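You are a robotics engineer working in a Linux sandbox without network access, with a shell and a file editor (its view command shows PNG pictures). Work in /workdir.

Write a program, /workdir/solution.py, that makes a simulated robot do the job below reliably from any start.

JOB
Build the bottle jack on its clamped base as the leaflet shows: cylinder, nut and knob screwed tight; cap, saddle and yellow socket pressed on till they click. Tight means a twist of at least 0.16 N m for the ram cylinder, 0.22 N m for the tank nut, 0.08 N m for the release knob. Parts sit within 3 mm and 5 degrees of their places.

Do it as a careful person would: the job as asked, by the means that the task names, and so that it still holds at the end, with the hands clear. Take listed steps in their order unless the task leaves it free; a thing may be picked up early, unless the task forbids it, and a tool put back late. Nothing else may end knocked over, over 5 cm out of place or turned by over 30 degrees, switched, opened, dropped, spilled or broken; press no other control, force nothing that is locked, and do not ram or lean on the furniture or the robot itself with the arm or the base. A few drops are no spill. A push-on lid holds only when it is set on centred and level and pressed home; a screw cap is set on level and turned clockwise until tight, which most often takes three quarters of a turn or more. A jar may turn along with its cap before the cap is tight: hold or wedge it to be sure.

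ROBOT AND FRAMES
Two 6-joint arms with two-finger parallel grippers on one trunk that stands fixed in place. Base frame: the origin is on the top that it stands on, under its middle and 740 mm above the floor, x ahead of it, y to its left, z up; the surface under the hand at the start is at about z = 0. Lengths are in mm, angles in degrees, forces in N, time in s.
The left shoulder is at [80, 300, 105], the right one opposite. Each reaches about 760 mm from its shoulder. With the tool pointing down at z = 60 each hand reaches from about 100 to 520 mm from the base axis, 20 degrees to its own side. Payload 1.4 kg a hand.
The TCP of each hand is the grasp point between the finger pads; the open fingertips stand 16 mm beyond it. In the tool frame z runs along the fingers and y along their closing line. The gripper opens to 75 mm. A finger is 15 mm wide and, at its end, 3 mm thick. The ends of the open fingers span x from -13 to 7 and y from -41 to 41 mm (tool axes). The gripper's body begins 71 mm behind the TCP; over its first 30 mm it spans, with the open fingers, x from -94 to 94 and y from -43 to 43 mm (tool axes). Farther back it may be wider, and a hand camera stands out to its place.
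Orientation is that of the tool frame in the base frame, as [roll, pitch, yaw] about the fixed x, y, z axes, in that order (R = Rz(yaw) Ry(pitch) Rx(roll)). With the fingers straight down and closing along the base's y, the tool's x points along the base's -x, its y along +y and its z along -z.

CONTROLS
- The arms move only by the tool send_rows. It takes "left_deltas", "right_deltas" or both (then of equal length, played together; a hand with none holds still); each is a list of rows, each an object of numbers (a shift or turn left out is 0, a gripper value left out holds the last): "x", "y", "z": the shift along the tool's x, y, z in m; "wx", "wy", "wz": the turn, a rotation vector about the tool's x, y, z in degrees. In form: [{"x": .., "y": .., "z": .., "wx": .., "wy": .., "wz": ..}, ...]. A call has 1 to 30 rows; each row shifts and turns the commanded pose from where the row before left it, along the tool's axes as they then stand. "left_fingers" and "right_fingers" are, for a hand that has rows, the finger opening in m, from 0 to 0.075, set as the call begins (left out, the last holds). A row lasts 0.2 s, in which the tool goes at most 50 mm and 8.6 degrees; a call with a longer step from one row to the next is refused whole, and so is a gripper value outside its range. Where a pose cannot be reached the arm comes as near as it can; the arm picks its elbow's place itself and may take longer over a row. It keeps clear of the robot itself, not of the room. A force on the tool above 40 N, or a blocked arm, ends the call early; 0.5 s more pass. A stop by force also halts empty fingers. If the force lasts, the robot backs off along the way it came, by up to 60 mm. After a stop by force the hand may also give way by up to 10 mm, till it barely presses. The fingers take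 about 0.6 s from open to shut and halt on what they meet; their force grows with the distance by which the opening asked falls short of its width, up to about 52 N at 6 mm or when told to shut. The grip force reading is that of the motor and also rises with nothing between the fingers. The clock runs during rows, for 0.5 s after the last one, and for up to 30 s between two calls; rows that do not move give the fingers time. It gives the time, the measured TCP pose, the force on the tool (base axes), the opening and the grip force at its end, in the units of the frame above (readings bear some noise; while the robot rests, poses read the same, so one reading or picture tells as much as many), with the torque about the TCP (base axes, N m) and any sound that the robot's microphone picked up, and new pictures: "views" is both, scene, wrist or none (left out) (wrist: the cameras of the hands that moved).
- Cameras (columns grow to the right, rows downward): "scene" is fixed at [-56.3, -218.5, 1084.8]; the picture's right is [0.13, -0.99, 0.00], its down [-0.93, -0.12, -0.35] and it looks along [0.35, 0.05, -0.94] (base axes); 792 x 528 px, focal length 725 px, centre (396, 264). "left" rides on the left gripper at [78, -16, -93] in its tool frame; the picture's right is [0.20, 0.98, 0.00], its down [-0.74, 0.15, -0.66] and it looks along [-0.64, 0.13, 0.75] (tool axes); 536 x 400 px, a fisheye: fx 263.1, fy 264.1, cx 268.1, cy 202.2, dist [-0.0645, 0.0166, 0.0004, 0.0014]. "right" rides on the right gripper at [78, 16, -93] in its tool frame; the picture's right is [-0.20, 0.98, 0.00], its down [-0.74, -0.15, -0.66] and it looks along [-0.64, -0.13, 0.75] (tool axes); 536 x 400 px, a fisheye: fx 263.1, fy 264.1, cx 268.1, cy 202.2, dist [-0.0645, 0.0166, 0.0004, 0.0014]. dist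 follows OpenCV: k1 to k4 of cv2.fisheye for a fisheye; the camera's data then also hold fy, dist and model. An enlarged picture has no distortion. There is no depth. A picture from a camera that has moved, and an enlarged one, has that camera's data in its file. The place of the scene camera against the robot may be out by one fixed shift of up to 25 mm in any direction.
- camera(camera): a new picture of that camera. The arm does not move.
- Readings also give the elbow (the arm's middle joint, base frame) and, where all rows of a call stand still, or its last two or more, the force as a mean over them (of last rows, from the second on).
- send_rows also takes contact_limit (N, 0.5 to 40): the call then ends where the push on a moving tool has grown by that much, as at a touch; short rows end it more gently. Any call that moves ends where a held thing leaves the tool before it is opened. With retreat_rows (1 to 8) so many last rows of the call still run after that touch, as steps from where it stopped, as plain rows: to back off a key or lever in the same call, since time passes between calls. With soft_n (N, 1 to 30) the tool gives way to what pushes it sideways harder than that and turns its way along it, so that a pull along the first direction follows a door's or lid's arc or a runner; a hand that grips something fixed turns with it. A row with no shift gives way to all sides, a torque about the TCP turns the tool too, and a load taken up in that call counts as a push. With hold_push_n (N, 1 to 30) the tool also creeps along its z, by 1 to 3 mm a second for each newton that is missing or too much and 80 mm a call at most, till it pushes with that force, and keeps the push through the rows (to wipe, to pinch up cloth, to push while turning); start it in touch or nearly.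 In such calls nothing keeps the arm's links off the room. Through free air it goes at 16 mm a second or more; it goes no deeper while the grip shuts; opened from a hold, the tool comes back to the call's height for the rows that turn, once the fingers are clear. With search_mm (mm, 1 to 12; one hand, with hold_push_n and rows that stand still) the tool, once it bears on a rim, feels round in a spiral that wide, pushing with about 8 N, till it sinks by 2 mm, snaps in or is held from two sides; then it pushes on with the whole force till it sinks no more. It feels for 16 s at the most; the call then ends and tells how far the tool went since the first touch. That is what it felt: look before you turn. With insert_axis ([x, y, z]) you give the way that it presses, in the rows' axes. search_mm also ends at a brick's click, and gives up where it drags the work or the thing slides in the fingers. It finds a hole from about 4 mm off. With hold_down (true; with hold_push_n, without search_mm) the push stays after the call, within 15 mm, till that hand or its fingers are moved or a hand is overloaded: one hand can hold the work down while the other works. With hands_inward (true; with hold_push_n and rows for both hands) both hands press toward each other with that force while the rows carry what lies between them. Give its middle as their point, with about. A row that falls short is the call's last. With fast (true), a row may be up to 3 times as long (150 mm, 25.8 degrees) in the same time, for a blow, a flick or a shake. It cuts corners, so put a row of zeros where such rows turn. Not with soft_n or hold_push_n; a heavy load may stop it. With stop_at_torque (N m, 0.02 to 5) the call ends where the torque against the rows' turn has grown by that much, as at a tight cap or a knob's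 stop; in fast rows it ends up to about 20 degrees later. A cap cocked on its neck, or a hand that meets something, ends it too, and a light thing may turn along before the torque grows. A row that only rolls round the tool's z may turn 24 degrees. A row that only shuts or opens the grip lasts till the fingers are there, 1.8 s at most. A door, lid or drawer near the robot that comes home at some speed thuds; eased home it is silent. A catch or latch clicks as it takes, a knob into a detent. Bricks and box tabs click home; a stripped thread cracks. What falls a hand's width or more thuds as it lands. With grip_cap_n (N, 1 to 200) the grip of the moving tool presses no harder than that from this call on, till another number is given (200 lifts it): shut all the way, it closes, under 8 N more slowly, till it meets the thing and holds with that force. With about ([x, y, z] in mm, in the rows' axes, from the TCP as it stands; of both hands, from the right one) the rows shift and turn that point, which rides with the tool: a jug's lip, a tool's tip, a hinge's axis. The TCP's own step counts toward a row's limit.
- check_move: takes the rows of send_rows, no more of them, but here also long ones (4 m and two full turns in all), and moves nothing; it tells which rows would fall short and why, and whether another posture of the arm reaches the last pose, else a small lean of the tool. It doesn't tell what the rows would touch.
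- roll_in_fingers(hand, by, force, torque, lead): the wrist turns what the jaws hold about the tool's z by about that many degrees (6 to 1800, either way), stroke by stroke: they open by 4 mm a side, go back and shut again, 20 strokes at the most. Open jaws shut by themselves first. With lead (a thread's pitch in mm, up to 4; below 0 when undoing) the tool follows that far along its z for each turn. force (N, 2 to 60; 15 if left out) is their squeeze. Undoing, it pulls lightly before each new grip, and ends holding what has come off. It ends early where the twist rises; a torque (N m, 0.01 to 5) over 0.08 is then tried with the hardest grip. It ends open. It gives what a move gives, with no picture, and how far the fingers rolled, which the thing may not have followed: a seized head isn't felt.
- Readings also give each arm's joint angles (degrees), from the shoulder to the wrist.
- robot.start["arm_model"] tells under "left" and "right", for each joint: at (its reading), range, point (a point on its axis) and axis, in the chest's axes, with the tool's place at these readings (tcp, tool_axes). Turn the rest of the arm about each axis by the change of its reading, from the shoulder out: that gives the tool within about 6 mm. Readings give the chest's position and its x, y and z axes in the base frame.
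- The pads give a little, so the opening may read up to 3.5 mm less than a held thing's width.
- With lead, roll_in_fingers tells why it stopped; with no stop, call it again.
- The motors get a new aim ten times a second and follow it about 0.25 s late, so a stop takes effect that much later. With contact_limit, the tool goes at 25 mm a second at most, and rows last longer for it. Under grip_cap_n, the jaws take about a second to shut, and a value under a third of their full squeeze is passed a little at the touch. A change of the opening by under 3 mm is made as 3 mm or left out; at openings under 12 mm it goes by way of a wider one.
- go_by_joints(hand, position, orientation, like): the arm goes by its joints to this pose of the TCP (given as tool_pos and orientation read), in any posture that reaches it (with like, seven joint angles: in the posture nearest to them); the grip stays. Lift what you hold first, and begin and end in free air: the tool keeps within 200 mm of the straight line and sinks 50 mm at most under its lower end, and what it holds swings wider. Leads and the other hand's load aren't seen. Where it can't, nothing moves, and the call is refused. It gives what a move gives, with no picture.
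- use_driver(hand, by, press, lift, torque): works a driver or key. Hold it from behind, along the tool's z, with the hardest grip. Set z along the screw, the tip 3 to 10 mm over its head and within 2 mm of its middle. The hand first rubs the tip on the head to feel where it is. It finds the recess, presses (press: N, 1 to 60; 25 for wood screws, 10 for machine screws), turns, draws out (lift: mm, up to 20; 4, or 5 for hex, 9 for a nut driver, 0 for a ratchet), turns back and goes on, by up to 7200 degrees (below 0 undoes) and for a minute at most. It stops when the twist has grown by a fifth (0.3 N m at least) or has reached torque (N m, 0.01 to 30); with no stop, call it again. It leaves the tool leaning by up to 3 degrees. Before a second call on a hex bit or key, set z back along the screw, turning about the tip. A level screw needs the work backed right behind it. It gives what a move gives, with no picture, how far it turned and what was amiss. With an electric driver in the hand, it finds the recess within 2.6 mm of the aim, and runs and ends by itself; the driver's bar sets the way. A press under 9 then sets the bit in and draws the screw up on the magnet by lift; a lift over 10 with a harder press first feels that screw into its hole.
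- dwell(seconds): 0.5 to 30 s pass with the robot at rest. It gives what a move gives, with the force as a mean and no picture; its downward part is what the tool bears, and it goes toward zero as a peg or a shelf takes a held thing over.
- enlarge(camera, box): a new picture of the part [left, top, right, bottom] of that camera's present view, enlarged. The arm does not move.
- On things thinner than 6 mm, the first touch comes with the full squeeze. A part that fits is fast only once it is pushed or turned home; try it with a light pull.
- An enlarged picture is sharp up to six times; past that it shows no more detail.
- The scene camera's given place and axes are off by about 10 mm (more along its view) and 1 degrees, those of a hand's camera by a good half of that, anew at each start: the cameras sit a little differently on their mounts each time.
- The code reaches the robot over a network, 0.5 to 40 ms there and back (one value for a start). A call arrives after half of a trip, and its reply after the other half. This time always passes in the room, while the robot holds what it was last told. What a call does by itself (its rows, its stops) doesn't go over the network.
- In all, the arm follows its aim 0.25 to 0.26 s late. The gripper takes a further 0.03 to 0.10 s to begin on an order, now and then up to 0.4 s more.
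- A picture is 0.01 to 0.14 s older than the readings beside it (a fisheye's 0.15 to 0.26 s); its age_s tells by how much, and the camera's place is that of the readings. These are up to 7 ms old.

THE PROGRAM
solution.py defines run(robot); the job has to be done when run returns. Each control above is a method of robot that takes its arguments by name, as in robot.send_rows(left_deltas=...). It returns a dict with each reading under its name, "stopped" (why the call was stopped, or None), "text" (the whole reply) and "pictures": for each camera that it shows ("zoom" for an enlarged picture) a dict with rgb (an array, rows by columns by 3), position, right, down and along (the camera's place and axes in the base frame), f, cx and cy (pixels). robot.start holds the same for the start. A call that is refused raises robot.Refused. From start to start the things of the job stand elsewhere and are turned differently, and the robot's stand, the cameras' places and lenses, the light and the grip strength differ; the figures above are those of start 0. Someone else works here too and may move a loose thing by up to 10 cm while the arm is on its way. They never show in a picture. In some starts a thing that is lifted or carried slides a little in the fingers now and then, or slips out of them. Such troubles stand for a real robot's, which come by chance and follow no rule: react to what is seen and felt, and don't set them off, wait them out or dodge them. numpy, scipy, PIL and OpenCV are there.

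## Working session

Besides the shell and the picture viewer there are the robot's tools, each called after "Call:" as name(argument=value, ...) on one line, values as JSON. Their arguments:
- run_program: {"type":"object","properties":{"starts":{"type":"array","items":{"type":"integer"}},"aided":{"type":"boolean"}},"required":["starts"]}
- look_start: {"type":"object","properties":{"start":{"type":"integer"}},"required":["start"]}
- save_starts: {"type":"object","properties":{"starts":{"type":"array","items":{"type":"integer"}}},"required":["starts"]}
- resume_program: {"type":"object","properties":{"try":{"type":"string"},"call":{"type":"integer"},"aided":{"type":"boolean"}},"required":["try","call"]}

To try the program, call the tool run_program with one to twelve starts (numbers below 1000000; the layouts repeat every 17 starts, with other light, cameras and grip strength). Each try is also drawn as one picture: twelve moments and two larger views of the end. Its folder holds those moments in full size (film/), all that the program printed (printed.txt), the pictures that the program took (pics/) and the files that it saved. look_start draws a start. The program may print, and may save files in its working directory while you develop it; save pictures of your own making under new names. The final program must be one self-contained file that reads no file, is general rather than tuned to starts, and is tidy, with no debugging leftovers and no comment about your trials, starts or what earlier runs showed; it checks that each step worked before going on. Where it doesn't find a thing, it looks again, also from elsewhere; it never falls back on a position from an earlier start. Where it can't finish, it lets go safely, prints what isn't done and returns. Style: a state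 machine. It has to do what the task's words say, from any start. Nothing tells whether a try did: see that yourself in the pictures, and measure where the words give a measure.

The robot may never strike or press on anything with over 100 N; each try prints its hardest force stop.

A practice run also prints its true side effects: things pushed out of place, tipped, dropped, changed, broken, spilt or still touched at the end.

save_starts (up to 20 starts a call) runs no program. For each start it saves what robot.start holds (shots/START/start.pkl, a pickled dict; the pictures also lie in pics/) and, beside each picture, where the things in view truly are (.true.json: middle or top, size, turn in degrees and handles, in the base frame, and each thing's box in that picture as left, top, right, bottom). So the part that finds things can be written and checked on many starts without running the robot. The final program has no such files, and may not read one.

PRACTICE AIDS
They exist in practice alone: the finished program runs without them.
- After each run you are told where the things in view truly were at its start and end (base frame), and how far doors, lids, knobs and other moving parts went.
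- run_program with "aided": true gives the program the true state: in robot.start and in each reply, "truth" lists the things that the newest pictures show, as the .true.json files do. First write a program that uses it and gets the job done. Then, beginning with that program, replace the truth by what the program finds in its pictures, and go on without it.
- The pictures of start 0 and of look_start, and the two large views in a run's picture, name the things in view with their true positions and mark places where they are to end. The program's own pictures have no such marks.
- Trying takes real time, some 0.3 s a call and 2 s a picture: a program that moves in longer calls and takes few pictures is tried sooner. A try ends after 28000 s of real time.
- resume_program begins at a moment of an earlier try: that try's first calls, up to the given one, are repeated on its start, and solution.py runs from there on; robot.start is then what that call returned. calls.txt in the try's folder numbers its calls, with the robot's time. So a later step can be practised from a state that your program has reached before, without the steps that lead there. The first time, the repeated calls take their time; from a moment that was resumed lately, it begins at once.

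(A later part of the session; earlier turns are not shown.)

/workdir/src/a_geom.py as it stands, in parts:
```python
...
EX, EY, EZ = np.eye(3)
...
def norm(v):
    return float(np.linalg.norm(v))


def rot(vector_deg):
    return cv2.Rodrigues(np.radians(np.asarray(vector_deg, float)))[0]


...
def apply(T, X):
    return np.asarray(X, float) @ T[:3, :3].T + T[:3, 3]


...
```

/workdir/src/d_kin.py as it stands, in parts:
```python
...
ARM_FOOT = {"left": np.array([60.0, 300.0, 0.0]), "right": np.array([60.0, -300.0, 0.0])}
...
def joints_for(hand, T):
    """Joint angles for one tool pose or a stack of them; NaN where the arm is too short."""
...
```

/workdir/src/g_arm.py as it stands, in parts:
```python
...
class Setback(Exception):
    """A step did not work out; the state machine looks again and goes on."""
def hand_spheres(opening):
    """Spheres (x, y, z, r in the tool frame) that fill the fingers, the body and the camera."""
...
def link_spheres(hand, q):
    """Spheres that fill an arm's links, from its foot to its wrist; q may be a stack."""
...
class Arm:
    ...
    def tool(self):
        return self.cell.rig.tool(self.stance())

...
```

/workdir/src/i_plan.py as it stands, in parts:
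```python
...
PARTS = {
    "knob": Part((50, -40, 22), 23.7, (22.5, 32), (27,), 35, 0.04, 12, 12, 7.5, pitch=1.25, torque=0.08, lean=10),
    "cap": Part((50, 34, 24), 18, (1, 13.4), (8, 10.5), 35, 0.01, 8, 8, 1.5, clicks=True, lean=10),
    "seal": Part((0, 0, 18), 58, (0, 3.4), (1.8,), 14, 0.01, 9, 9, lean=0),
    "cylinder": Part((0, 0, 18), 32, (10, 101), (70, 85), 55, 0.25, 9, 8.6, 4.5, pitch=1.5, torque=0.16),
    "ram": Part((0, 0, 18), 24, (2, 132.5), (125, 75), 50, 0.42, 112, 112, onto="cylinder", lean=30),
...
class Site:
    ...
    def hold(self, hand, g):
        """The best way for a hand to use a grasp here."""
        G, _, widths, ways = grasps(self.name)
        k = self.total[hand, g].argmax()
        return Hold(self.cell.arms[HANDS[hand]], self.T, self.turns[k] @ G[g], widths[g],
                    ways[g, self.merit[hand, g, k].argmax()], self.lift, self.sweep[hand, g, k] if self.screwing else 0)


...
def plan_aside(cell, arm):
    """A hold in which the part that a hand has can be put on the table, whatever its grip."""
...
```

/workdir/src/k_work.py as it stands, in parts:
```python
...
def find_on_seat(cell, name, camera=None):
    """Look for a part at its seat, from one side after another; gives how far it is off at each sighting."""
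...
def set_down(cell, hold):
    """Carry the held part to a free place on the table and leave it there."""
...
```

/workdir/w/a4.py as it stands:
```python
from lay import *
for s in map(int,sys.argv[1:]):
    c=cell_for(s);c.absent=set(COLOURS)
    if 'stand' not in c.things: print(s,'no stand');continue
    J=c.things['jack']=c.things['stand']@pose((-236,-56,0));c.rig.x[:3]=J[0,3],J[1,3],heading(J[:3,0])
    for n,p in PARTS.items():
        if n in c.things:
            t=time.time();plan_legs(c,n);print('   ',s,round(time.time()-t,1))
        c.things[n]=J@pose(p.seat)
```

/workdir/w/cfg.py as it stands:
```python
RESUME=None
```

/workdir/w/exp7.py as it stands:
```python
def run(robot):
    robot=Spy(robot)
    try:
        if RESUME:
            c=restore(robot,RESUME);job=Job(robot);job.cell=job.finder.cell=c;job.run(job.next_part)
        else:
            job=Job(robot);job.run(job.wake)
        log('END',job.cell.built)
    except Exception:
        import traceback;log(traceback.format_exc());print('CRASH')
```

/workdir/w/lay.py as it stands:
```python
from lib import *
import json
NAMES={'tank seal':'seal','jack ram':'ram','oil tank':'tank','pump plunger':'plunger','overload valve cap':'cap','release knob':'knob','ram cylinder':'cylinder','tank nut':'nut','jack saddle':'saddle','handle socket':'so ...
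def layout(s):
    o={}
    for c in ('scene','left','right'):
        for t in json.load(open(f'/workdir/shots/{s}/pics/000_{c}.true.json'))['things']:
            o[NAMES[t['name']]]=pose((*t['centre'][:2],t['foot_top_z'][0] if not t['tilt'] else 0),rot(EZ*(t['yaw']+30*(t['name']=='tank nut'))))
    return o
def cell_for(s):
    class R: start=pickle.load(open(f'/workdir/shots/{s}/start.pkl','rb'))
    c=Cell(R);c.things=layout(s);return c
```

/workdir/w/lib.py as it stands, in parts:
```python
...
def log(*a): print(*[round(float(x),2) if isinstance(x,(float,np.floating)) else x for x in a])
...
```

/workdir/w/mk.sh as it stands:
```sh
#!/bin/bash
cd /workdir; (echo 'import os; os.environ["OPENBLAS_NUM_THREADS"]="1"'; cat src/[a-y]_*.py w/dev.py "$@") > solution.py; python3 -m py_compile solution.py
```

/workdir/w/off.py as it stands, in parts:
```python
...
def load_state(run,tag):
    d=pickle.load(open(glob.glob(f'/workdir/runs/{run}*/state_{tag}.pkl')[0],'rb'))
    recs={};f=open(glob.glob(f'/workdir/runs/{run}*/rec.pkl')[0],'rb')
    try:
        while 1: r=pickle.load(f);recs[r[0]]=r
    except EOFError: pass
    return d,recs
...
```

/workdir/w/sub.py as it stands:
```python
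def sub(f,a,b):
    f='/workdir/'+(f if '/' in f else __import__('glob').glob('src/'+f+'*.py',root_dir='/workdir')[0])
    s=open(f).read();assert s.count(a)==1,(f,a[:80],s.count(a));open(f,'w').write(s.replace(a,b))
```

```bash
cd /workdir/w; ../w/lg 026_start114 716 762 | cut -c1-170; grep -h "left the tool" ../runs/02[45]*/log.txt | grep SETB | cut -c1-100;  grep -l "left the tool" ../runs/02[45]*/log.txt
```

```text
716 > l 3 cap=200 fingers=0.06 1186.7 [-1.6 -1. 119.9] tilt [0. 0.] F [-0.1 0.4 -0.6] L [1.5 -2.5 1.5] Tz 0.02 w 59.9 0.1
717 > l 10 1189.2 [-2.7 1.5 122.8] tilt [0.1 -0.] F [-0.8 2.5 -1.5] L [0.2 -1.4 0.2] Tz 0.01 w 59.9 0.0
718 > l 3 1190.4 [-1.6 0.9 123.5] tilt [0.1 -0.] F [-0.9 3. -1.3] L [0.1 -2.3 -0.9] Tz -0.04 w 59.9 0.0
719 > l 3 cap=45 fingers=0.0 1191.9 [-0.1 0.9 123.4] tilt [0.1 0.2] F [-0.8 2. 0.7] L [-0.1 -0.8 -0.9] Tz -0.04 w 43.7 42.5
720 > l 6 1193.6 [0.8 -0.7 123.] tilt [-0.3 -0.3] F [2.3 -4.7 5.1] L [-4. 6. -12.8] Tz 0.12 w 43.7 43.4
721 > l 3 1195.0 [0.6 -0.4 122.8] tilt [-0.2 -0.1] F [1.2 -3.1 5.1] L [-3.1 7.4 -13.2] Tz 0.11 w 43.7 42.4
722 > l 3 1196.1 [0.9 -0.6 122.7] tilt [-0.3 -0.1] F [0.1 0.2 3.1] L [-2.7 7.8 -13.2] Tz 0.09 w 43.7 42.4
723 > l 3 1197.2 [0.5 0.2 122.3] tilt [-0.4 -0.] F [-2.5 2. -0.6] L [-3.2 7.2 -12.5] Tz 0.17 w 43.7 42.8
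723 stroke 0.25 0.2 0.17 60.0 -120.0
724 > l 5 1198.8 [0.6 0.5 123.3] tilt [-0.5 -0.2] F [0.4 -1.7 0.7] L [-0.2 0. -1.] Tz 0.06 w 43.7 42.1
725 > l 3 cap=200 fingers=0.06 1200.1 [0.5 0.5 123.2] tilt [-0.5 -0.2] F [0.7 -0.7 1.1] L [0.2 0.2 -0.9] Tz -0.02 w 59.7 0.0
726 > l 10 1202.6 [-2.5 1.3 122.3] tilt [-0.1 -0.1] F [-0.3 1.5 -0.4] L [0.5 -1.2 0.3] Tz -0.04 w 59.7 0.1
727 > l 3 1203.7 [-1. 0.1 121.] tilt [-0.1 0.] F [-1.1 3.4 -1.4] L [1.3 -1.5 1.5] Tz -0.02 w 59.7 0.0
728 > l 3 cap=45 fingers=0.0 1205.4 [-0.4 1.2 122.7] tilt [-0.1 -0.1] F [-1. 2.2 0.1] L [0.3 -0.9 -0.2] Tz -0.04 w 43.7 43.0 stopped in row 2 (left hand): the held thing 
728 SETBACK fasten stopped in row 2 (left hand): the held thing left the tool; the commanded pose is now the measured one
728 STATE recover nut
729 > r 0 seconds=1 1206.9 [398.7 -150.7 322.9] tilt [31.1 22.5] F [0.2 0.4 -0.2] L [0.9 -1.1 0.7] Tz 0.0 w 34.3 0.0
730 > l 3 1208.0 [-0.4 1.2 122.8] tilt [0. -0.1] F [0.6 0.2 0.2] L [-0. 0. 0.] Tz 0.06 w 43.7 41.9
731 > l 3 cap=200 fingers=0.06 1209.3 [-0.6 0.8 122.3] tilt [0. -0.] F [0.4 -0.4 0.3] L [0.2 -0.3 0.5] Tz 0.0 w 59.7 0.0
732 > l 6 1211.1 [-0.5 -3.7 181.9] tilt [8.4 30.3] F [-1.6 3.3 -2.2] L [-0.4 0.6 -2.] Tz -0.01 w 59.7 0.1
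732 STATE check nut
733 jack left 0.74 0.6 [-0.12 -0.26 -0.6 0.08 -0.05 -0.01]
734 sight left ram 0.73 0.09 0.58 [0.24 -0.12 0.43 -0.02 0.01 0.01]
735 sight left nut 0.68 0.47 0.89 [0.3 -0.29 -2.71 0.16 0.09 16.14]
735 CHECK nut [0.3 -0.29 -0.46 0.16 0.09 16.14]
735 STATE plan nut
735 STATE take nut
736 > l 26 1217.7 [-525.3 -139.3 315.5] tilt [-28.9 22.4] F [1.3 -0.9 1.1] L [0.2 -0.5 0.2] Tz 0.02 w 59.7 0.0
737 > r 3 cap=200 fingers=0.066 1219.0 [398.7 -150.7 322.9] tilt [31.1 22.5] F [0. 0.2 -0.1] L [0.9 -1.1 0.7] Tz 0.02 w 66.4 0.2
738 > r 26 1224.7 [14.7 4.6 172.6] tilt [-18.8 -5.4] F [-2.6 -1.7 -2.6] L [0. 1.6 1.3] Tz -0.01 w 66.4 0.0
739 sight right nut 0.74 0.45 0.83 [-0.61 0.75 -0.15 0.06 0.24 0.88]
740 > r 4 1226.3 [6. 2.1 161.8] tilt [-19. -5.9] F [1.4 0.4 0.7] L [0.1 -0.6 0.2] Tz 0.0 w 66.4 0.0
741 sight right nut 0.67 0.47 0.84 [0.24 -0.23 0.11 -0.15 -0.44 0.08]
742 > r 4 1227.7 [3.8 0.8 150.7] tilt [-18.5 -6.] F [1.8 0.6 0.5] L [0.4 -0.3 1.7] Tz 0.01 w 66.4 0.0
743 > r 3 cap=45 fingers=0.0 1229.6 [3.7 0.7 150.8] tilt [-18.5 -5.9] F [-1. -1. 0.1] L [0.5 -0.4 1.6] Tz -0.06 w 44.0 42.9
744 sight right nut 0.59 0.38 0.76 [-0.36 0.27 0.45 -1. -0.47 -0.7]
745 jack right 0.77 0.17 [-0.04 0.31 0.06 -0.07 -0.12 -0.3]
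746 sight right ram 0.59 0.08 0.58 [0.05 0.24 0.42 -0.02 -0.03 0.01]
746 STATE fasten nut
747 > r 5 1231.6 [-1. -0.6 121.6] tilt [0. -0.4] F [2. 0.6 4.8] L [-1.7 -2.8 -5.6] Tz 0.22 w 44.0 43.2
748 > r 3 1232.7 [-0. -0.1 121.7] tilt [-0. -0.3] F [2.8 0.6 4.3] L [-2. -3. -6.] Tz 0.33 w 44.0 43.0
749 > r 0 seconds=0.5 1233.7 [-0. -0.1 121.6] tilt [-0. -0.3] F [1.8 0.2 3.6] L [-2. -3. -5.9] Tz 0.34 w 44.0 42.7
750 > r 0 seconds=0.5 1234.8 [-0. -0.1 121.6] tilt [-0. -0.3] F [2.1 0.1 3.6] L [-2. -3. -5.9] Tz 0.36 w 44.0 42.9
751 > r 0 seconds=0.5 1235.8 [-0. -0.1 121.6] tilt [-0. -0.3] F [2. -0.2 3.1] L [-2. -3. -5.9] Tz 0.35 w 44.0 42.8
752 > r 0 seconds=0.5 1236.8 [-0. -0.1 121.6] tilt [-0. -0.3] F [1.5 -0.2 3.6] L [-2. -3. -5.9] Tz 0.31 w 44.0 42.4
753 > r 2 1237.7 [-0.1 0. 121.8] tilt [-0.1 -0.5] F [5.8 1.9 5.1] L [-2.7 -2.6 -6.3] Tz 0.62 w 44.0 42.9
754 > r 0 seconds=0.5 1238.7 [-0.5 0.1 121.6] tilt [-0. -0.4] F [2.9 0.2 3.9] L [-2.9 -2.9 -6.1] Tz 0.46 w 44.0 42.8
755 > r 0 seconds=0.5 1239.7 [-0.5 0.1 121.6] tilt [-0. -0.4] F [2.1 -0.2 3.5] L [-2.9 -2.9 -6.1] Tz 0.47 w 44.0 42.6
756 > r 0 seconds=0.5 1240.7 [-0.3 0.2 121.6] tilt [-0.1 -0.5] F [2.1 -0.2 3.5] L [-2.9 -2.9 -6.1] Tz 0.46 w 44.0 42.4
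757 > r 0 seconds=0.5 1241.8 [-0.3 0.2 121.6] tilt [-0.1 -0.5] F [1.7 0.2 3.8] L [-2.9 -2.8 -6.1] Tz 0.41 w 44.0 42.9
757 stroke 0 -0.36 0.41 37.5 0
758 > r 4 1243.1 [-0.9 0. 121.8] tilt [-0.1 -0.5] F [0.5 -1.5 0.4] L [0.2 -0.6 -0.2] Tz 0.07 w 44.0 43.0
759 > r 3 cap=200 fingers=0.06 1244.4 [-1.1 -0.2 121.9] tilt [0. -0.6] F [-0.6 -1.7 -0.7] L [0.4 -0.8 -0.3] Tz 0.01 w 59.9 0.1
760 > r 6 1246.1 [-2. -2.8 122.9] tilt [0.1 -0.4] F [-1.2 -0.9 -0.4] L [2.1 -0.6 -0.4] Tz -0.02 w 59.9 0.1
761 > r 3 1247.3 [-1.8 -3. 122.7] tilt [0.1 -0.5] F [0.3 -0. -0.] L [1. -0.7 0.2] Tz 0.0 w 59.9 0.1
762 > r 3 cap=200 fingers=0.06 1248.4 [-1.8 -2.9 122.7] tilt [0.1 -0.5] F [-0.4 -0.6 -0.6] L [1. -0.8 0.2] Tz 0.0 w 59.9 0.1
[628|1161|61] SETBACK fasten stopped in row 22 (left hand): the held thing left the tool; the comman
[635|1129|67] SETBACK fasten stopped in row 22 (right hand): the held thing left the tool; the comma
[682|1209|59] SETBACK fasten stopped in row 3 (left hand): the held thing left the tool; the command
[661|1217|72] SETBACK fasten stopped in row 22 (left hand): the held thing left the tool; the comman
[641|1110|62] SETBACK fasten stopped in row 4 (left hand): the held thing left the tool; the command
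../runs/025_start102/log.txt
../runs/025_start104/log.txt
../runs/025_start105/log.txt
../runs/025_start106/log.txt
../runs/025_start107/log.txt
```

```bash
cd /workdir/w; python3 - <<'E'
from sub import sub
sub('i_p','''    onto: str = "jack"   # the thing that centres it
''','''    onto: str = "jack"   # the thing that centres it
    over: str = ""       # the loose part that it covers
''')
sub('i_p','35, 0.25, 139, 4.6, lean=30)','35, 0.25, 139, 4.6, over="seal", lean=30)')
sub('i_p','4.5, "ram", pitch=1.5','4.5, "ram", "tank", pitch=1.5')
sub('i_p','10, 10, 6.5, clicks=True','10, 10, 6.5, over="plunger", clicks=True')
sub('i_p','''np.maximum(overhang * PARTS[name].mass - 5, 0)
''','''np.maximum(overhang * PARTS[name].mass - 5, 0)
            for tried in cell.tried:
                strain += (np.abs(tools[g, k] - tried)[:, :3] < (0.3, 0.3, 0.3, 30)).all((1, 2))
''')
sub('h_c','''        self.absent, self.scene_share = set(), 0.0
''','''        self.absent, self.tried, self.scene_share = set(), [], 0.0
''')
sub('l_j','''        self.legs, self.tight, self.cell.clicked = [], False, False
''','''        self.legs, self.tight, self.cell.clicked, self.cell.tried = [], False, False, []
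''')
sub('l_j','''            raise Setback(f"no hand can get at the {self.name}")
''','''            raise Setback(f"no hand can get at the {self.name}")
        self.cell.tried += [hold.tool() for hold in self.legs[0]]
''')
sub('l_j','''            if norm(off[:3]) < 2.3 and norm(off[3:6 if name == "socket" else 5]) < 4:
''','''            if sits_right(name, off):
''')
sub('k_w','''def tool_over(arm, seat, height):''','''def sits_right(name, off):
    return norm(off[:3]) < 2.3 and norm(off[3:6 if name == "socket" else 5]) < 4


def tool_over(arm, seat, height):''')
sub('l_j','''        set_down(self.cell, plan_aside(self.cell, self.legs[0][1].arm))
        return self.locate
''','''        set_down(self.cell, plan_aside(self.cell, self.legs[0][1].arm))
        return self.review

    def review(self):
        """A part that will not go on may be held up by a loose one that has left its seat."""
        under = PARTS[self.name].over
        if not under or any(sits_right(under, off) for off in find_on_seat(self.cell, under)):
            return self.locate
        self.cell.built.remove(under)
        return self.next_part
''')
E
./mk.sh w/cfg.py w/exp7.py; (timeout 550 python3 a4.py 0 1 2 3 4 5 6 7 8 > p1.txt 2>&1 &  timeout 550 python3 a4.py 9 10 11 12 13 14 15 16 > p2.txt 2>&1; wait); cat p1.txt p2.txt | grep -E "PLAN|stand|Error" | awk '{printf "%s%s:%s ", ($2=="knob"?"\n":""),$2,$3}'
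```

```text
knob:-1.09 cap:-4.14 seal:-3.0 cylinder:-0.93 ram:-1.84 tank:-0.96 nut:-2.72 saddle:-2.99 plunger:-1.74 socket:-2.23 
knob:-1.14 cap:-4.72 seal:-2.91 cylinder:-0.84 ram:-2.76 tank:-1.06 nut:-3.79 saddle:-3.56 plunger:-2.75 socket:-1.56 
knob:-1.37 cap:-3.69 seal:-2.74 cylinder:-0.91 ram:-1.65 tank:-1.01 nut:-2.78 saddle:-3.18 plunger:-1.78 socket:-2.66 
knob:-1.22 cap:-3.5 seal:-2.72 cylinder:-0.62 ram:-1.93 tank:-1.05 nut:-5.38 saddle:-3.24 plunger:-1.76 socket:-1.36 
knob:-1.79 cap:-3.69 seal:-3.05 cylinder:-0.77 ram:-1.65 tank:-1.14 nut:-2.86 saddle:-4.13 plunger:-1.76 socket:-2.13 
knob:-1.43 cap:-4.16 seal:-2.87 cylinder:-0.67 ram:-1.89 tank:-1.12 nut:-2.54 saddle:-2.99 plunger:-1.75 socket:-4.79 
knob:-1.15 cap:-6.07 seal:-3.76 cylinder:-0.41 ram:-1.98 tank:-1.02 nut:-2.77 saddle:-2.98 plunger:-1.9 socket:-1.57 
knob:-1.1 cap:-3.77 seal:-2.98 cylinder:-0.85 ram:-1.65 tank:-1.35 nut:-2.9 saddle:-2.98 plunger:-1.73 socket:-3.39 
knob:-1.6 cap:-3.61 seal:-2.59 cylinder:-0.63 ram:-1.87 tank:-0.96 nut:-2.99 saddle:-2.94 plunger:-1.77 socket:-1.54 
knob:-1.08 cap:-3.74 seal:-2.55 cylinder:-0.5 ram:-1.61 tank:-1.0 nut:-2.61 saddle:-2.95 plunger:-1.73 socket:-2.33 
knob:-1.19 cap:-5.01 seal:-2.57 cylinder:-0.46 ram:-1.59 tank:-0.95 nut:-1000.0 nut:-7.5 saddle:-2.95 plunger:-1.74 socket:-1.48 
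knob:-1.1 cap:-3.75 seal:-2.68 cylinder:-0.52 ram:-1.85 tank:-0.96 nut:-2.91 saddle:-2.99 plunger:-1.89 socket:-1000.0 socket:-6.53 
knob:-1.18 cap:-3.71 seal:-2.8 cylinder:-0.5 ram:-1.67 tank:-1.05 nut:-3.19 saddle:-3.2 plunger:-1.74 socket:-1.87 cap:-3.56 seal:-2.62 cylinder:-0.55 ram:-1.86 tank:-1.1 nut:-2.78 saddle:-2.96 plunger:-1.74 socket:-2.94 
knob:-1.24 cap:-4.59 seal:-2.97 cylinder:-0.58 ram:-1.61 tank:-1.03 nut:-2.87 saddle:-3.48 plunger:-1.75 socket:-1.8 
knob:-1.79 cap:-4.56 seal:-2.95 cylinder:-1.01 ram:-1.84 tank:-0.98 nut:-4.83 saddle:-3.0 plunger:-1.72 socket:-2.18 
knob:-1.15 cap:-3.72 seal:-2.64 cylinder:-1.0 ram:-1.62 tank:-0.99 nut:-2.83 saddle:-2.96 plunger:-1.74 socket:-1000.0 socket:-7.31 
```

Call:
run_program(starts=[117,118,119,121,122,123,125,127,129,130,133,137])

```text
start 117: the program ran to its end; ended at 1200 s after 703 calls; force stops 0; side effects: none; picture: runs/029_start117/film.png
truly, at the start (base frame, mm): tank seal middle [330.0, -296.0, 14.0], turned -102.0 degrees; jack ram middle [425.0, 219.0, 77.0], turned -76.0 degrees; oil tank middle [413.0, 422.0, 50.0], turned -31.0 degrees; pump plunger middle [368.0, 205.0, 36.0], turned -76.0 degrees; overload valve cap middle [361.0, -106.0, 8.0], turned -43.0 degrees; release knob middle [450.0, -106.0, 17.0], turned 6.0 degrees; ram cylinder middle [482.0, -50.0, 56.0], turned -94.0 degrees; tank nut middle [158.0, 332.0, 12.0], turned 29.0 degrees; jack saddle middle [170.0, -154.0, 8.0], turned -97.0 degrees; handle socket middle [245.0, 91.0, 16.0], turned 172.0 degrees; tube rack middle [432.0, 220.0, 13.0], turned -76.0 degrees; seal rest middle [330.0, -296.0, 6.0], turned -102.0 degrees; valve stand middle [430.0, -200.0, 11.0], turned -90.0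 degrees; leaflet middle [616.0, -364.0, 133.0], turned -89.0 degrees
truly, at the end (base frame, mm): tank seal middle [374.0, 36.0, 20.0], turned -60.0 degrees; jack ram middle [374.0, 36.0, 89.0], turned -105.0 degrees; oil tank middle [375.0, 36.0, 72.0], turned -91.0 degrees; pump plunger middle [368.0, 205.0, 36.0], turned -76.0 degrees; release knob middle [334.0, -14.0, 39.0], turned 142.0 degrees; ram cylinder middle [374.0, 36.0, 74.0], turned -34.0 degrees; tank nut middle [158.0, 332.0, 12.0], turned 29.0 degrees; jack saddle middle [170.0, -154.0, 8.0], turned -97.0 degrees; handle socket middle [245.0, 91.0, 16.0], turned 172.0 degrees; seal rest middle [330.0, -296.0, 6.0], turned -102.0 degrees
take: out of reach, approached as far as the arm can: row 7 (row 7: the arm would meet the other arm; short by 9.0 mm and 7.0 degrees)
take: out of reach, approached as far as the arm can: row 1 (row 1: the arm would meet the other arm; short by 4.0 mm and 0.0 degrees)
take: out of reach, approached as far as the arm can: row 4 (row 4: the arm would meet the other arm; short by 7.0 mm and 3.0 degrees)
take: out of reach, approached as far as the arm can: row 4 (row 4: the arm would meet the other arm; short by 5.0 mm and 2.0 degrees)
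take: out of reach, approached as far as the arm can: row 3 (row 3: the arm would meet the other arm; short by 8.0 mm and 0.0 degrees)
take: out of reach, approached as far as the arm can: row 8 (row 8: the arm would meet the other arm; short by 2.0 mm and 3.0 degrees)
take: out of reach, approached as far as the arm can: row 2 (row 2: the arm would meet the other arm; short by 4.0 mm and 0.0 degrees)
take: out of reach, approached as far as the arm can: row 1 (row 1: the arm would meet the other arm; short by 3.0 mm and 0.0 degrees)
Not done: nut, saddle, plunger, socket

start 118: the program ran to its end; ended at 1389 s after 870 calls; force stops 0; side effects: none; picture: runs/029_start118/film.png
truly, at the start (base frame, mm): tank seal middle [336.0, -587.0, 14.0], turned -104.0 degrees; jack ram middle [464.0, -117.0, 77.0], turned -68.0 degrees; oil tank middle [132.0, -1.0, 50.0], turned -28.0 degrees; pump plunger middle [411.0, -139.0, 36.0], turned -68.0 degrees; overload valve cap middle [227.0, -358.0, 8.0], turned 155.0 degrees; release knob middle [477.0, -268.0, 17.0], turned -67.0 degrees; ram cylinder middle [174.0, -209.0, 56.0], turned 60.0 degrees; tank nut middle [230.0, -288.0, 12.0], turned 93.0 degrees; jack saddle middle [258.0, -482.0, 8.0], turned -162.0 degrees; handle socket middle [557.0, -295.0, 16.0], turned 52.0 degrees; tube rack middle [471.0, -114.0, 13.0], turned -68.0 degrees; valve stand middle [430.0, -500.0, 11.0], turned -90.0 degrees; seal rest middle [336.0, -587.0, 6.0], turned -104.0 degrees; leaflet middle [588.0, -573.0, 133.0], turned -93.0 degrees
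truly, at the end (base frame, mm): tank seal middle [374.0, -264.0, 20.0], turned 0.0 degrees; jack ram middle [374.0, -264.0, 89.0], turned -90.0 degrees; oil tank middle [375.0, -264.0, 72.0], turned -104.0 degrees; pump plunger middle [372.0, -356.0, 54.0], turned -105.0 degrees; overload valve cap middle [408.0, -314.0, 32.0], turned -85.0 degrees; release knob middle [334.0, -314.0, 39.0], turned -54.0 degrees; tank nut middle [374.0, -264.0, 133.0], turned 57.0 degrees; jack saddle middle [374.0, -264.0, 160.0], turned -118.0 degrees; handle socket middle [378.0, -356.0, 90.0], turned -90.0 degrees; seal rest middle [336.0, -587.0, 6.0], turned -104.0 degrees; valve stand middle [430.0, -500.0, 11.0], turned -90.0 degrees
The jack is built.

start 119: the program ran to its end; ended at 1405 s after 871 calls; force stops 0; side effects: none; picture: runs/029_start119/film.png
truly, at the start (base frame, mm): tank seal middle [282.0, -246.0, 14.0], turned -81.0 degrees; jack ram middle [345.0, 170.0, 77.0], turned -59.0 degrees; oil tank middle [410.0, 345.0, 50.0], turned -23.0 degrees; pump plunger middle [295.0, 140.0, 36.0], turned -59.0 degrees; overload valve cap middle [285.0, -39.0, 8.0], turned 4.0 degrees; release knob middle [260.0, -119.0, 17.0], turned 131.0 degrees; ram cylinder middle [442.0, -23.0, 56.0], turned 68.0 degrees; tank nut middle [113.0, 35.0, 12.0], turned -74.0 degrees; jack saddle middle [210.0, -67.0, 8.0], turned 104.0 degrees; handle socket middle [484.0, 89.0, 16.0], turned -169.0 degrees; valve stand middle [430.0, -200.0, 11.0], turned -90.0 degrees; tube rack middle [351.0, 174.0, 13.0], turned -59.0 degrees; seal rest middle [282.0, -246.0, 6.0], turned -81.0 degrees; leaflet middle [599.0, -386.0, 133.0], turned -84.0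 degrees
truly, at the end (base frame, mm): tank seal middle [374.0, 36.0, 20.0], turned -30.0 degrees; jack ram middle [374.0, 36.0, 89.0], turned -74.0 degrees; oil tank middle [374.0, 36.0, 72.0], turned -81.0 degrees; pump plunger middle [372.0, -56.0, 54.0], turned -90.0 degrees; overload valve cap middle [408.0, -14.0, 32.0], turned -9.0 degrees; release knob middle [334.0, -14.0, 39.0], turned 133.0 degrees; ram cylinder middle [374.0, 36.0, 74.0], turned 86.0 degrees; tank nut middle [374.0, 36.0, 133.0], turned 10.0 degrees; jack saddle middle [374.0, 36.0, 160.0], turned 135.0 degrees; handle socket middle [378.0, -55.0, 91.0], turned -90.0 degrees; seal rest middle [282.0, -246.0, 6.0], turned -81.0 degrees
The jack is built.

start 121: the program ran to its end; ended at 1414 s after 844 calls; force stops 0; side effects: none; picture: runs/029_start121/film.png
truly, at the start (base frame, mm): tank seal middle [327.0, -514.0, 14.0], turned -126.0 degrees; jack ram middle [404.0, -8.0, 77.0], turned -83.0 degrees; oil tank middle [140.0, -20.0, 50.0], turned -29.0 degrees; pump plunger middle [347.0, -15.0, 36.0], turned -83.0 degrees; overload valve cap middle [273.0, -151.0, 8.0], turned -21.0 degrees; release knob middle [233.0, -250.0, 17.0], turned 106.0 degrees; ram cylinder middle [409.0, 101.0, 56.0], turned 14.0 degrees; tank nut middle [331.0, 147.0, 12.0], turned 109.0 degrees; jack saddle middle [120.0, -479.0, 8.0], turned 13.0 degrees; handle socket middle [304.0, -382.0, 16.0], turned 128.0 degrees; valve stand middle [430.0, -400.0, 11.0], turned -90.0 degrees; leaflet middle [591.0, -453.0, 133.0], turned -93.0 degrees; seal rest middle [327.0, -514.0, 6.0], turned -126.0 degrees; tube rack middle [411.0, -7.0, 13.0], turned -83.0 degrees
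truly, at the end (base frame, mm): tank seal middle [375.0, -163.0, 20.0], turned 0.0 degrees; jack ram middle [374.0, -164.0, 89.0], turned -90.0 degrees; oil tank middle [374.0, -164.0, 72.0], turned -90.0 degrees; pump plunger middle [319.0, 125.0, 6.0], turned -164.0 degrees; release knob middle [334.0, -214.0, 39.0], turned 167.0 degrees; ram cylinder middle [374.0, -164.0, 74.0], turned 15.0 degrees; tank nut middle [374.0, -164.0, 133.0], turned 115.0 degrees; jack saddle middle [374.0, -164.0, 160.0], turned 74.0 degrees; handle socket middle [304.0, -382.0, 16.0], turned 128.0 degrees; seal rest middle [327.0, -514.0, 6.0], turned -126.0 degrees; valve stand middle [430.0, -400.0, 11.0], turned -90.0 degrees
carry: stopped in row 5 (right hand): the held thing left the tool; the commanded pose is now the measured one
plan: no hand can get at the plunger
plan: no hand can get at the plunger
plan: no hand can get at the plunger
plan: no hand can get at the plunger
plan: no hand can get at the plunger
plan: no hand can get at the plunger
plan: no hand can get at the plunger
plan: no hand can get at the plunger
plan: no hand can get at the plunger
plan: no hand can get at the plunger
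Not done: plunger, socket

start 122: the program ran to its end; ended at 1548 s after 965 calls; force stops 0; side effects: none; picture: runs/029_start122/film.png
truly, at the start (base frame, mm): tank seal middle [209.0, -428.0, 14.0], turned -124.0 degrees; jack ram middle [387.0, 88.0, 77.0], turned -91.0 degrees; oil tank middle [301.0, 1.0, 50.0], turned 170.0 degrees; pump plunger middle [329.0, 89.0, 36.0], turned -91.0 degrees; overload valve cap middle [257.0, -355.0, 8.0], turned 101.0 degrees; release knob middle [354.0, -286.0, 17.0], turned 87.0 degrees; ram cylinder middle [277.0, -180.0, 56.0], turned -13.0 degrees; tank nut middle [625.0, 129.0, 12.0], turned 20.0 degrees; jack saddle middle [492.0, -68.0, 8.0], turned -70.0 degrees; handle socket middle [220.0, -274.0, 16.0], turned -16.0 degrees; valve stand middle [430.0, -300.0, 11.0], turned -90.0 degrees; tube rack middle [394.0, 87.0, 13.0], turned -91.0 degrees; leaflet middle [614.0, -405.0, 133.0], turned -85.0 degrees; seal rest middle [209.0, -428.0, 6.0], turned -124.0 degrees
truly, at the end (base frame, mm): tank seal middle [374.0, -64.0, 20.0], turned 30.0 degrees; jack ram middle [374.0, -64.0, 89.0], turned -104.0 degrees; oil tank middle [374.0, -65.0, 72.0], turned 172.0 degrees; pump plunger middle [372.0, -156.0, 54.0], turned -120.0 degrees; overload valve cap middle [408.0, -114.0, 32.0], turned 147.0 degrees; release knob middle [334.0, -114.0, 39.0], turned 133.0 degrees; tank nut middle [374.0, -64.0, 133.0], turned 42.0 degrees; jack saddle middle [374.0, -64.0, 160.0], turned -113.0 degrees; handle socket middle [378.0, -156.0, 90.0], turned -90.0 degrees; seal rest middle [209.0, -428.0, 6.0], turned -124.0 degrees
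The jack is built.

start 123: the program ran to its end; ended at 1380 s after 861 calls; force stops 0; side effects: none; picture: runs/029_start123/film.png
truly, at the start (base frame, mm): tank seal middle [169.0, -168.0, 14.0], turned -93.0 degrees; jack ram middle [399.0, 313.0, 77.0], turned -91.0 degrees; oil tank middle [161.0, 176.0, 50.0], turned -74.0 degrees; pump plunger middle [341.0, 314.0, 36.0], turned -91.0 degrees; overload valve cap middle [476.0, 182.0, 8.0], turned 10.0 degrees; release knob middle [519.0, -110.0, 17.0], turned 119.0 degrees; ram cylinder middle [169.0, 437.0, 56.0], turned 34.0 degrees; tank nut middle [244.0, 327.0, 12.0], turned 95.0 degrees; jack saddle middle [264.0, -317.0, 8.0], turned 95.0 degrees; handle socket middle [305.0, -93.0, 16.0], turned 53.0 degrees; tube rack middle [406.0, 313.0, 13.0], turned -91.0 degrees; valve stand middle [430.0, -100.0, 11.0], turned -90.0 degrees; leaflet middle [659.0, -187.0, 133.0], turned -88.0 degrees; seal rest middle [169.0, -168.0, 6.0], turned -93.0 degrees
truly, at the end (base frame, mm): tank seal middle [374.0, 137.0, 20.0], turned -45.0 degrees; jack ram middle [374.0, 136.0, 89.0], turned -120.0 degrees; oil tank middle [374.0, 137.0, 72.0], turned -90.0 degrees; pump plunger middle [372.0, 44.0, 54.0], turned -135.0 degrees; overload valve cap middle [408.0, 86.0, 32.0], turned 55.0 degrees; release knob middle [334.0, 86.0, 39.0], turned -167.0 degrees; ram cylinder middle [374.0, 136.0, 74.0], turned 34.0 degrees; tank nut middle [374.0, 136.0, 133.0], turned 25.0 degrees; handle socket middle [379.0, 43.0, 90.0], turned -90.0 degrees; tube rack middle [406.0, 313.0, 13.0], turned -91.0 degrees; seal rest middle [169.0, -168.0, 6.0], turned -93.0 degrees
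The jack is built.

start 125: the program ran to its end; ended at 1489 s after 943 calls; force stops 0; side effects: none; picture: runs/029_start125/film.png
truly, at the start (base frame, mm): tank seal middle [278.0, -222.0, 14.0], turned -68.0 degrees; jack ram middle [283.0, 209.0, 77.0], turned -90.0 degrees; oil tank middle [481.0, 207.0, 50.0], turned 62.0 degrees; pump plunger middle [225.0, 209.0, 36.0], turned -90.0 degrees; overload valve cap middle [326.0, -237.0, 11.0], turned 71.0 degrees; release knob middle [272.0, -57.0, 17.0], turned 75.0 degrees; ram cylinder middle [310.0, 372.0, 56.0], turned 106.0 degrees; tank nut middle [535.0, 337.0, 12.0], turned 135.0 degrees; jack saddle middle [512.0, 99.0, 8.0], turned 45.0 degrees; handle socket middle [174.0, 4.0, 16.0], turned -172.0 degrees; tube rack middle [290.0, 209.0, 13.0], turned -90.0 degrees; seal rest middle [278.0, -222.0, 6.0], turned -68.0 degrees; valve stand middle [430.0, -150.0, 11.0], turned -90.0 degrees; leaflet middle [599.0, -186.0, 133.0], turned -95.0 degrees
truly, at the end (base frame, mm): tank seal middle [374.0, 85.0, 20.0], turned 0.0 degrees; jack ram middle [374.0, 86.0, 89.0], turned -104.0 degrees; oil tank middle [375.0, 86.0, 72.0], turned 46.0 degrees; pump plunger middle [372.0, -6.0, 54.0], turned -120.0 degrees; overload valve cap middle [408.0, 36.0, 32.0], turned 142.0 degrees; release knob middle [334.0, 36.0, 39.0], turned 74.0 degrees; ram cylinder middle [374.0, 86.0, 74.0], turned 75.0 degrees; tank nut middle [374.0, 86.0, 133.0], turned 130.0 degrees; jack saddle middle [374.0, 86.0, 160.0], turned 45.0 degrees; handle socket middle [379.0, -6.0, 90.0], turned -90.0 degrees; seal rest middle [278.0, -222.0, 6.0], turned -69.0 degrees; tube rack middle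 [290.0, 209.0, 13.0], turned -90.0 degrees
The jack is built.

start 127: the program ran to its end; ended at 1720 s after 1069 calls; force stops 0; side effects: none; picture: runs/029_start127/film.png
truly, at the start (base frame, mm): tank seal middle [243.0, -230.0, 14.0], turned -126.0 degrees; jack ram middle [406.0, 132.0, 77.0], turned -94.0 degrees; oil tank middle [333.0, 353.0, 50.0], turned -5.0 degrees; pump plunger middle [348.0, 135.0, 36.0], turned -94.0 degrees; overload valve cap middle [421.0, -114.0, 8.0], turned -178.0 degrees; release knob middle [245.0, 41.0, 9.0], turned -109.0 degrees; ram cylinder middle [440.0, 304.0, 56.0], turned 49.0 degrees; tank nut middle [153.0, 125.0, 12.0], turned 98.0 degrees; jack saddle middle [166.0, -38.0, 8.0], turned -58.0 degrees; handle socket middle [145.0, -100.0, 16.0], turned 67.0 degrees; valve stand middle [380.0, -200.0, 11.0], turned -90.0 degrees; leaflet middle [575.0, -297.0, 133.0], turned -94.0 degrees; tube rack middle [413.0, 131.0, 13.0], turned -94.0 degrees; seal rest middle [243.0, -230.0, 6.0], turned -126.0 degrees
truly, at the end (base frame, mm): tank seal middle [324.0, 37.0, 20.0], turned -136.0 degrees; jack ram middle [324.0, 36.0, 89.0], turned -105.0 degrees; oil tank middle [325.0, 36.0, 72.0], turned -64.0 degrees; pump plunger middle [322.0, -56.0, 54.0], turned -105.0 degrees; overload valve cap middle [358.0, -14.0, 32.0], turned -163.0 degrees; release knob middle [284.0, -14.0, 39.0], turned 120.0 degrees; ram cylinder middle [324.0, 36.0, 74.0], turned 17.0 degrees; tank nut middle [324.0, 36.0, 133.0], turned 175.0 degrees; jack saddle middle [324.0, 36.0, 160.0], turned -77.0 degrees; handle socket middle [328.0, -56.0, 90.0], turned -90.0 degrees; seal rest middle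 [243.0, -230.0, 6.0], turned -126.0 degrees
carry: stopped in row 6 (left hand): the held thing left the tool; the commanded pose is now the measured one
fasten: stopped in row 6 (left hand): the arm was blocked; the commanded pose is now the measured one
The jack is built.

start 129: the program ran to its end; ended at 1484 s after 926 calls; force stops 0; side effects: none; picture: runs/029_start129/film.png
truly, at the start (base frame, mm): tank seal middle [238.0, -100.0, 14.0], turned -102.0 degrees; jack ram middle [359.0, 374.0, 77.0], turned -79.0 degrees; oil tank middle [508.0, 558.0, 50.0], turned -13.0 degrees; pump plunger middle [302.0, 363.0, 36.0], turned -79.0 degrees; overload valve cap middle [495.0, -42.0, 8.0], turned -68.0 degrees; release knob middle [271.0, 171.0, 17.0], turned -144.0 degrees; ram cylinder middle [207.0, 524.0, 56.0], turned 140.0 degrees; tank nut middle [173.0, 301.0, 12.0], turned -80.0 degrees; jack saddle middle [150.0, -11.0, 8.0], turned -149.0 degrees; handle socket middle [90.0, 128.0, 16.0], turned 96.0 degrees; tube rack middle [366.0, 375.0, 13.0], turned -79.0 degrees; seal rest middle [238.0, -100.0, 6.0], turned -102.0 degrees; valve stand middle [430.0, 0.0, 11.0], turned -90.0 degrees; leaflet middle [640.0, -80.0, 133.0], turned -85.0 degrees
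truly, at the end (base frame, mm): tank seal middle [374.0, 237.0, 20.0], turned -15.0 degrees; jack ram middle [374.0, 236.0, 89.0], turned -105.0 degrees; oil tank middle [375.0, 236.0, 72.0], turned -57.0 degrees; pump plunger middle [372.0, 144.0, 54.0], turned -120.0 degrees; overload valve cap middle [408.0, 186.0, 32.0], turned -53.0 degrees; release knob middle [334.0, 186.0, 39.0], turned -128.0 degrees; ram cylinder middle [374.0, 236.0, 74.0], turned 96.0 degrees; tank nut middle [374.0, 236.0, 133.0], turned -140.0 degrees; jack saddle middle [374.0, 236.0, 160.0], turned -88.0 degrees; handle socket middle [379.0, 144.0, 90.0], turned -90.0 degrees; tube rack middle [366.0, 375.0, 13.0], turned -79.0 degrees
take: out of reach, approached as far as the arm can: row 1 (row 1: the arm would meet the other arm; short by 5.0 mm and 0.0 degrees)
take: out of reach, approached as far as the arm can: row 1 (row 1: the arm would meet the other arm; short by 7.0 mm and 0.0 degrees)
take: out of reach, approached as far as the arm can: row 11 (row 11: the arm would meet the other arm; short by 5.0 mm and 5.0 degrees)
The jack is built.

start 130: the program ran to its end; ended at 1663 s after 1003 calls; force stops 0; side effects: none; picture: runs/029_start130/film.png
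truly, at the start (base frame, mm): tank seal middle [305.0, -400.0, 14.0], turned -97.0 degrees; jack ram middle [397.0, 150.0, 77.0], turned -96.0 degrees; oil tank middle [164.0, 151.0, 50.0], turned -14.0 degrees; pump plunger middle [339.0, 156.0, 36.0], turned -96.0 degrees; overload valve cap middle [272.0, -52.0, 8.0], turned 97.0 degrees; release knob middle [338.0, -286.0, 17.0], turned 34.0 degrees; ram cylinder middle [210.0, -63.0, 56.0], turned -19.0 degrees; tank nut middle [212.0, 64.0, 12.0], turned -157.0 degrees; jack saddle middle [331.0, -218.0, 8.0], turned 114.0 degrees; handle socket middle [485.0, 13.0, 16.0], turned -52.0 degrees; valve stand middle [430.0, -250.0, 11.0], turned -90.0 degrees; tube rack middle [404.0, 149.0, 13.0], turned -96.0 degrees; seal rest middle [305.0, -400.0, 6.0], turned -97.0 degrees; leaflet middle [608.0, -281.0, 133.0], turned -97.0 degrees
truly, at the end (base frame, mm): jack ram middle [374.0, -14.0, 89.0], turned -111.0 degrees; oil tank middle [375.0, -14.0, 72.0], turned -44.0 degrees; pump plunger middle [372.0, -106.0, 54.0], turned -120.0 degrees; overload valve cap middle [408.0, -64.0, 32.0], turned 140.0 degrees; release knob middle [334.0, -64.0, 39.0], turned 94.0 degrees; handle socket middle [379.0, -106.0, 90.0], turned -90.0 degrees; seal rest middle [305.0, -400.0, 6.0], turned -97.0 degrees
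The jack is built.

start 133: the program ran to its end; ended at 1667 s after 1031 calls; force stops 0; side effects: none; picture: runs/029_start133/film.png
truly, at the start (base frame, mm): tank seal middle [325.0, -295.0, 14.0], turned -103.0 degrees; jack ram middle [350.0, 281.0, 77.0], turned -111.0 degrees; oil tank middle [378.0, 454.0, 50.0], turned -98.0 degrees; pump plunger middle [296.0, 302.0, 36.0], turned -111.0 degrees; release knob middle [228.0, -187.0, 17.0], turned 80.0 degrees; ram cylinder middle [430.0, 51.0, 56.0], turned 111.0 degrees; tank nut middle [194.0, 117.0, 12.0], turned 155.0 degrees; jack saddle middle [401.0, -239.0, 8.0], turned 0.0 degrees; handle socket middle [433.0, -39.0, 16.0], turned 176.0 degrees; tube rack middle [357.0, 278.0, 13.0], turned -111.0 degrees; seal rest middle [325.0, -295.0, 6.0], turned -103.0 degrees; valve stand middle [380.0, -150.0, 11.0], turned -90.0 degrees; leaflet middle [614.0, -211.0, 133.0], turned -89.0 degrees
truly, at the end (base frame, mm): jack ram middle [324.0, 86.0, 89.0], turned -152.0 degrees; oil tank middle [325.0, 86.0, 72.0], turned -160.0 degrees; pump plunger middle [322.0, -6.0, 54.0], turned -151.0 degrees; overload valve cap middle [358.0, 36.0, 32.0], turned 100.0 degrees; release knob middle [284.0, 36.0, 39.0], turned 63.0 degrees; ram cylinder middle [324.0, 86.0, 74.0], turned 125.0 degrees; tank nut middle [324.0, 86.0, 133.0], turned 160.0 degrees; jack saddle middle [324.0, 86.0, 160.0], turned 43.0 degrees; handle socket middle [329.0, -6.0, 90.0], turned -90.0 degrees; seal rest middle [325.0, -295.0, 6.0], turned -103.0 degrees; tube rack middle [356.0, 278.0, 13.0], turned -111.0 degrees
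take: out of reach, approached as far as the arm can: row 2 (row 2: the arm would meet the other arm; short by 3.0 mm and 0.0 degrees)
take: out of reach, approached as far as the arm can: row 1 (row 1: the arm would meet the robot's body; short by 3.0 mm and 0.0 degrees)
carry: the plunger does not go onto its seat
The jack is built.

start 137: the program ran to its end; ended at 1712 s after 1074 calls; force stops 0; side effects: none; picture: runs/029_start137/film.png
truly, at the start (base frame, mm): tank seal middle [230.0, 37.0, 14.0], turned -122.0 degrees; jack ram middle [705.0, 211.0, 77.0], turned -139.0 degrees; oil tank middle [490.0, 21.0, 50.0], turned 25.0 degrees; pump plunger middle [667.0, 255.0, 36.0], turned -139.0 degrees; overload valve cap middle [220.0, -17.0, 8.0], turned -124.0 degrees; release knob middle [342.0, 276.0, 17.0], turned -96.0 degrees; ram cylinder middle [477.0, 397.0, 56.0], turned 12.0 degrees; tank nut middle [456.0, 270.0, 12.0], turned -17.0 degrees; jack saddle middle [129.0, 61.0, 8.0], turned -152.0 degrees; handle socket middle [370.0, 372.0, 16.0], turned -13.0 degrees; leaflet middle [457.0, -236.0, 133.0], turned -136.0 degrees; valve stand middle [375.0, -21.0, 11.0], turned -135.0 degrees; seal rest middle [230.0, 37.0, 6.0], turned -122.0 degrees; tube rack middle [709.0, 206.0, 13.0], turned -139.0 degrees
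truly, at the end (base frame, mm): tank seal middle [502.0, 185.0, 20.0], turned 30.0 degrees; jack ram middle [502.0, 185.0, 89.0], turned 158.0 degrees; oil tank middle [503.0, 186.0, 72.0], turned 41.0 degrees; pump plunger middle [436.0, 121.0, 54.0], turned -165.0 degrees; overload valve cap middle [491.0, 126.0, 32.0], turned 74.0 degrees; release knob middle [438.0, 178.0, 39.0], turned -108.0 degrees; ram cylinder middle [502.0, 185.0, 74.0], turned 30.0 degrees; tank nut middle [502.0, 185.0, 133.0], turned -35.0 degrees; jack saddle middle [502.0, 185.0, 160.0], turned -75.0 degrees; handle socket middle [441.0, 117.0, 90.0], turned -135.0 degrees
carry: the ram does not go onto its seat
carry: the ram does not go onto its seat
The jack is built.
```

```bash
cd /workdir/w; cat > a14.py <<'E'
from off import *
for run,tag in [('029_start117','nut'),('029_start129','nut'),('029_start133','cap')]:
    d,recs=load_state(run,tag)
    for l in open(glob.glob(f'../runs/{run}/log.txt')[0]):
        if 'SETBACK' in l and 'reach' in l:
            k=int(l[1:].split('|')[0]);r=recs[k];h=r[1];q=joints_for(h,r[3]);sp=hand_spheres(66)
            L=link_spheres(h,q)[0];C=apply(r[3],sp[:,:3]);G=cdist(C,L[:7,:3])-L[:7,3]-sp[:,3:];i,j=np.unravel_index(G.argmin(),G.shape)
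            print(run,k,h,q.round(),G.min().round(),i,j,'tcp',(r[3][:3,3]-ARM_FOOT[h]).round(),'link',(rot(-EZ*q[0])@(C[i]-ARM_FOOT[h])).round(),'cam',G[62:64].min(1).round())
E
python3 a14.py; ./sum 029 'SETBACK|gone|Error' 110 | grep -v "no hand"
```

```text
029_start117 586 right [ 80.  36. -19. -61.   4.  35.] 254.0 61 6 tcp [116. 556. 104.] link [474.  -0. 254.] cam [282. 294.]
029_start117 602 right [ 73.  54. -40. -58.  35.  31.] 263.0 61 6 tcp [106. 608.  70.] link [535.  -3. 207.] cam [295. 317.]
029_start117 620 right [ 78.  24.  16. -99.   1. -72.] 250.0 61 6 tcp [ 66. 548. 101.] link [410.  -0. 201.] cam [348. 341.]
029_start117 632 right [ 79.  23.  16. -98.   1. -71.] 250.0 61 6 tcp [ 66. 548. 102.] link [410.  -0. 203.] cam [348. 341.]
029_start117 651 right [ 73.  56. -41. -59.  35.  30.] 265.0 61 6 tcp [108. 614.  59.] link [539.  -3. 196.] cam [299. 320.]
029_start117 662 right [ 76.  47. -24. -65.   8. -57.] 260.0 61 6 tcp [ 88. 598.  54.] link [508.  -1. 193.] cam [313. 300.]
029_start117 681 right [ 73.  55. -41. -58.  35.  30.] 264.0 61 6 tcp [108. 612.  63.] link [538.  -3. 201.] cam [297. 318.]
029_start117 693 right [ 73.  55. -40. -58.  35.  31.] 264.0 61 6 tcp [107. 610.  66.] link [536.  -3. 203.] cam [296. 318.]
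029_start129 565 right [ 80.  47. -31. -55.  -6.  -7.] 256.0 61 6 tcp [112. 570.  56.] link [509.   1. 218.] cam [265. 259.]
029_start129 577 right [ 80.  48. -32. -54.  -6.  -6.] 255.0 61 6 tcp [112. 569.  57.] link [509.   1. 219.] cam [262. 257.]
029_start129 592 right [ 79.  45. -28. -54.  -2.   7.] 254.0 61 6 tcp [116. 558.  62.] link [500.   0. 225.] cam [256. 258.]
029_start133 271 left [-81.  48. -31. -35.  -2.  -7.] 200.0 63 6 tcp [  78. -496.   30.] link [387.  -2. 101.] cam [205. 200.]
029_start133 286 left [-82.  49. -33. -32.   9.  22.] 200.0 62 6 tcp [  79. -495.   26.] link [391. -24.  98.] cam [200. 215.]
== 029_start117 [703|1136|84] END ['knob
586 SETBACK take out of reach, approached as far as the arm can: row 7 (row 7: the arm would meet the other ar
602 SETBACK take out of reach, approached as far as the arm can: row 1 (row 1: the arm would meet the other ar
620 SETBACK take out of reach, approached as far as the arm can: row 4 (row 4: the arm would meet the other ar
632 SETBACK take out of reach, approached as far as the arm can: row 4 (row 4: the arm would meet the other ar
651 SETBACK take out of reach, approached as far as the arm can: row 3 (row 3: the arm would meet the other ar
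662 SETBACK take out of reach, approached as far as the arm can: row 8 (row 8: the arm would meet the other ar
681 SETBACK take out of reach, approached as far as the arm can: row 2 (row 2: the arm would meet the other ar
693 SETBACK take out of reach, approached as far as the arm can: row 1 (row 1: the arm would meet the other ar
== 029_start118 [870|1433|80] END ['knob
== 029_start119 [871|1395|80] END ['knob
== 029_start121 [844|1450|129] END ['kno
772 SETBACK carry stopped in row 5 (right hand): the held thing left the tool; the commanded pose is now the m
== 029_start122 [965|1594|100] END ['kno
== 029_start123 [861|1429|83] END ['knob
== 029_start125 [943|1538|85] END ['knob
== 029_start127 [1069|1772|117] END ['kn
781 SETBACK carry stopped in row 6 (left hand): the held thing left the tool; the commanded pose is now the me
874 SETBACK fasten stopped in row 6 (left hand): the arm was blocked; the commanded pose is now the measured o
== 029_start129 [926|1515|94] END ['knob
565 SETBACK take out of reach, approached as far as the arm can: row 1 (row 1: the arm would meet the other ar
577 SETBACK take out of reach, approached as far as the arm can: row 1 (row 1: the arm would meet the other ar
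592 SETBACK take out of reach, approached as far as the arm can: row 11 (row 11: the arm would meet the other 
== 029_start130 [1003|1693|129] END ['kn
== 029_start133 [1031|1683|114] END ['kn
271 SETBACK take out of reach, approached as far as the arm can: row 2 (row 2: the arm would meet the other ar
286 SETBACK take out of reach, approached as far as the arm can: row 1 (row 1: the arm would meet the robot's 
938 SETBACK carry the plunger does not go onto its seat
== 029_start137 [1074|1770|102] END ['kn
535 SETBACK carry the ram does not go onto its seat
602 SETBACK carry the ram does not go onto its seat
```

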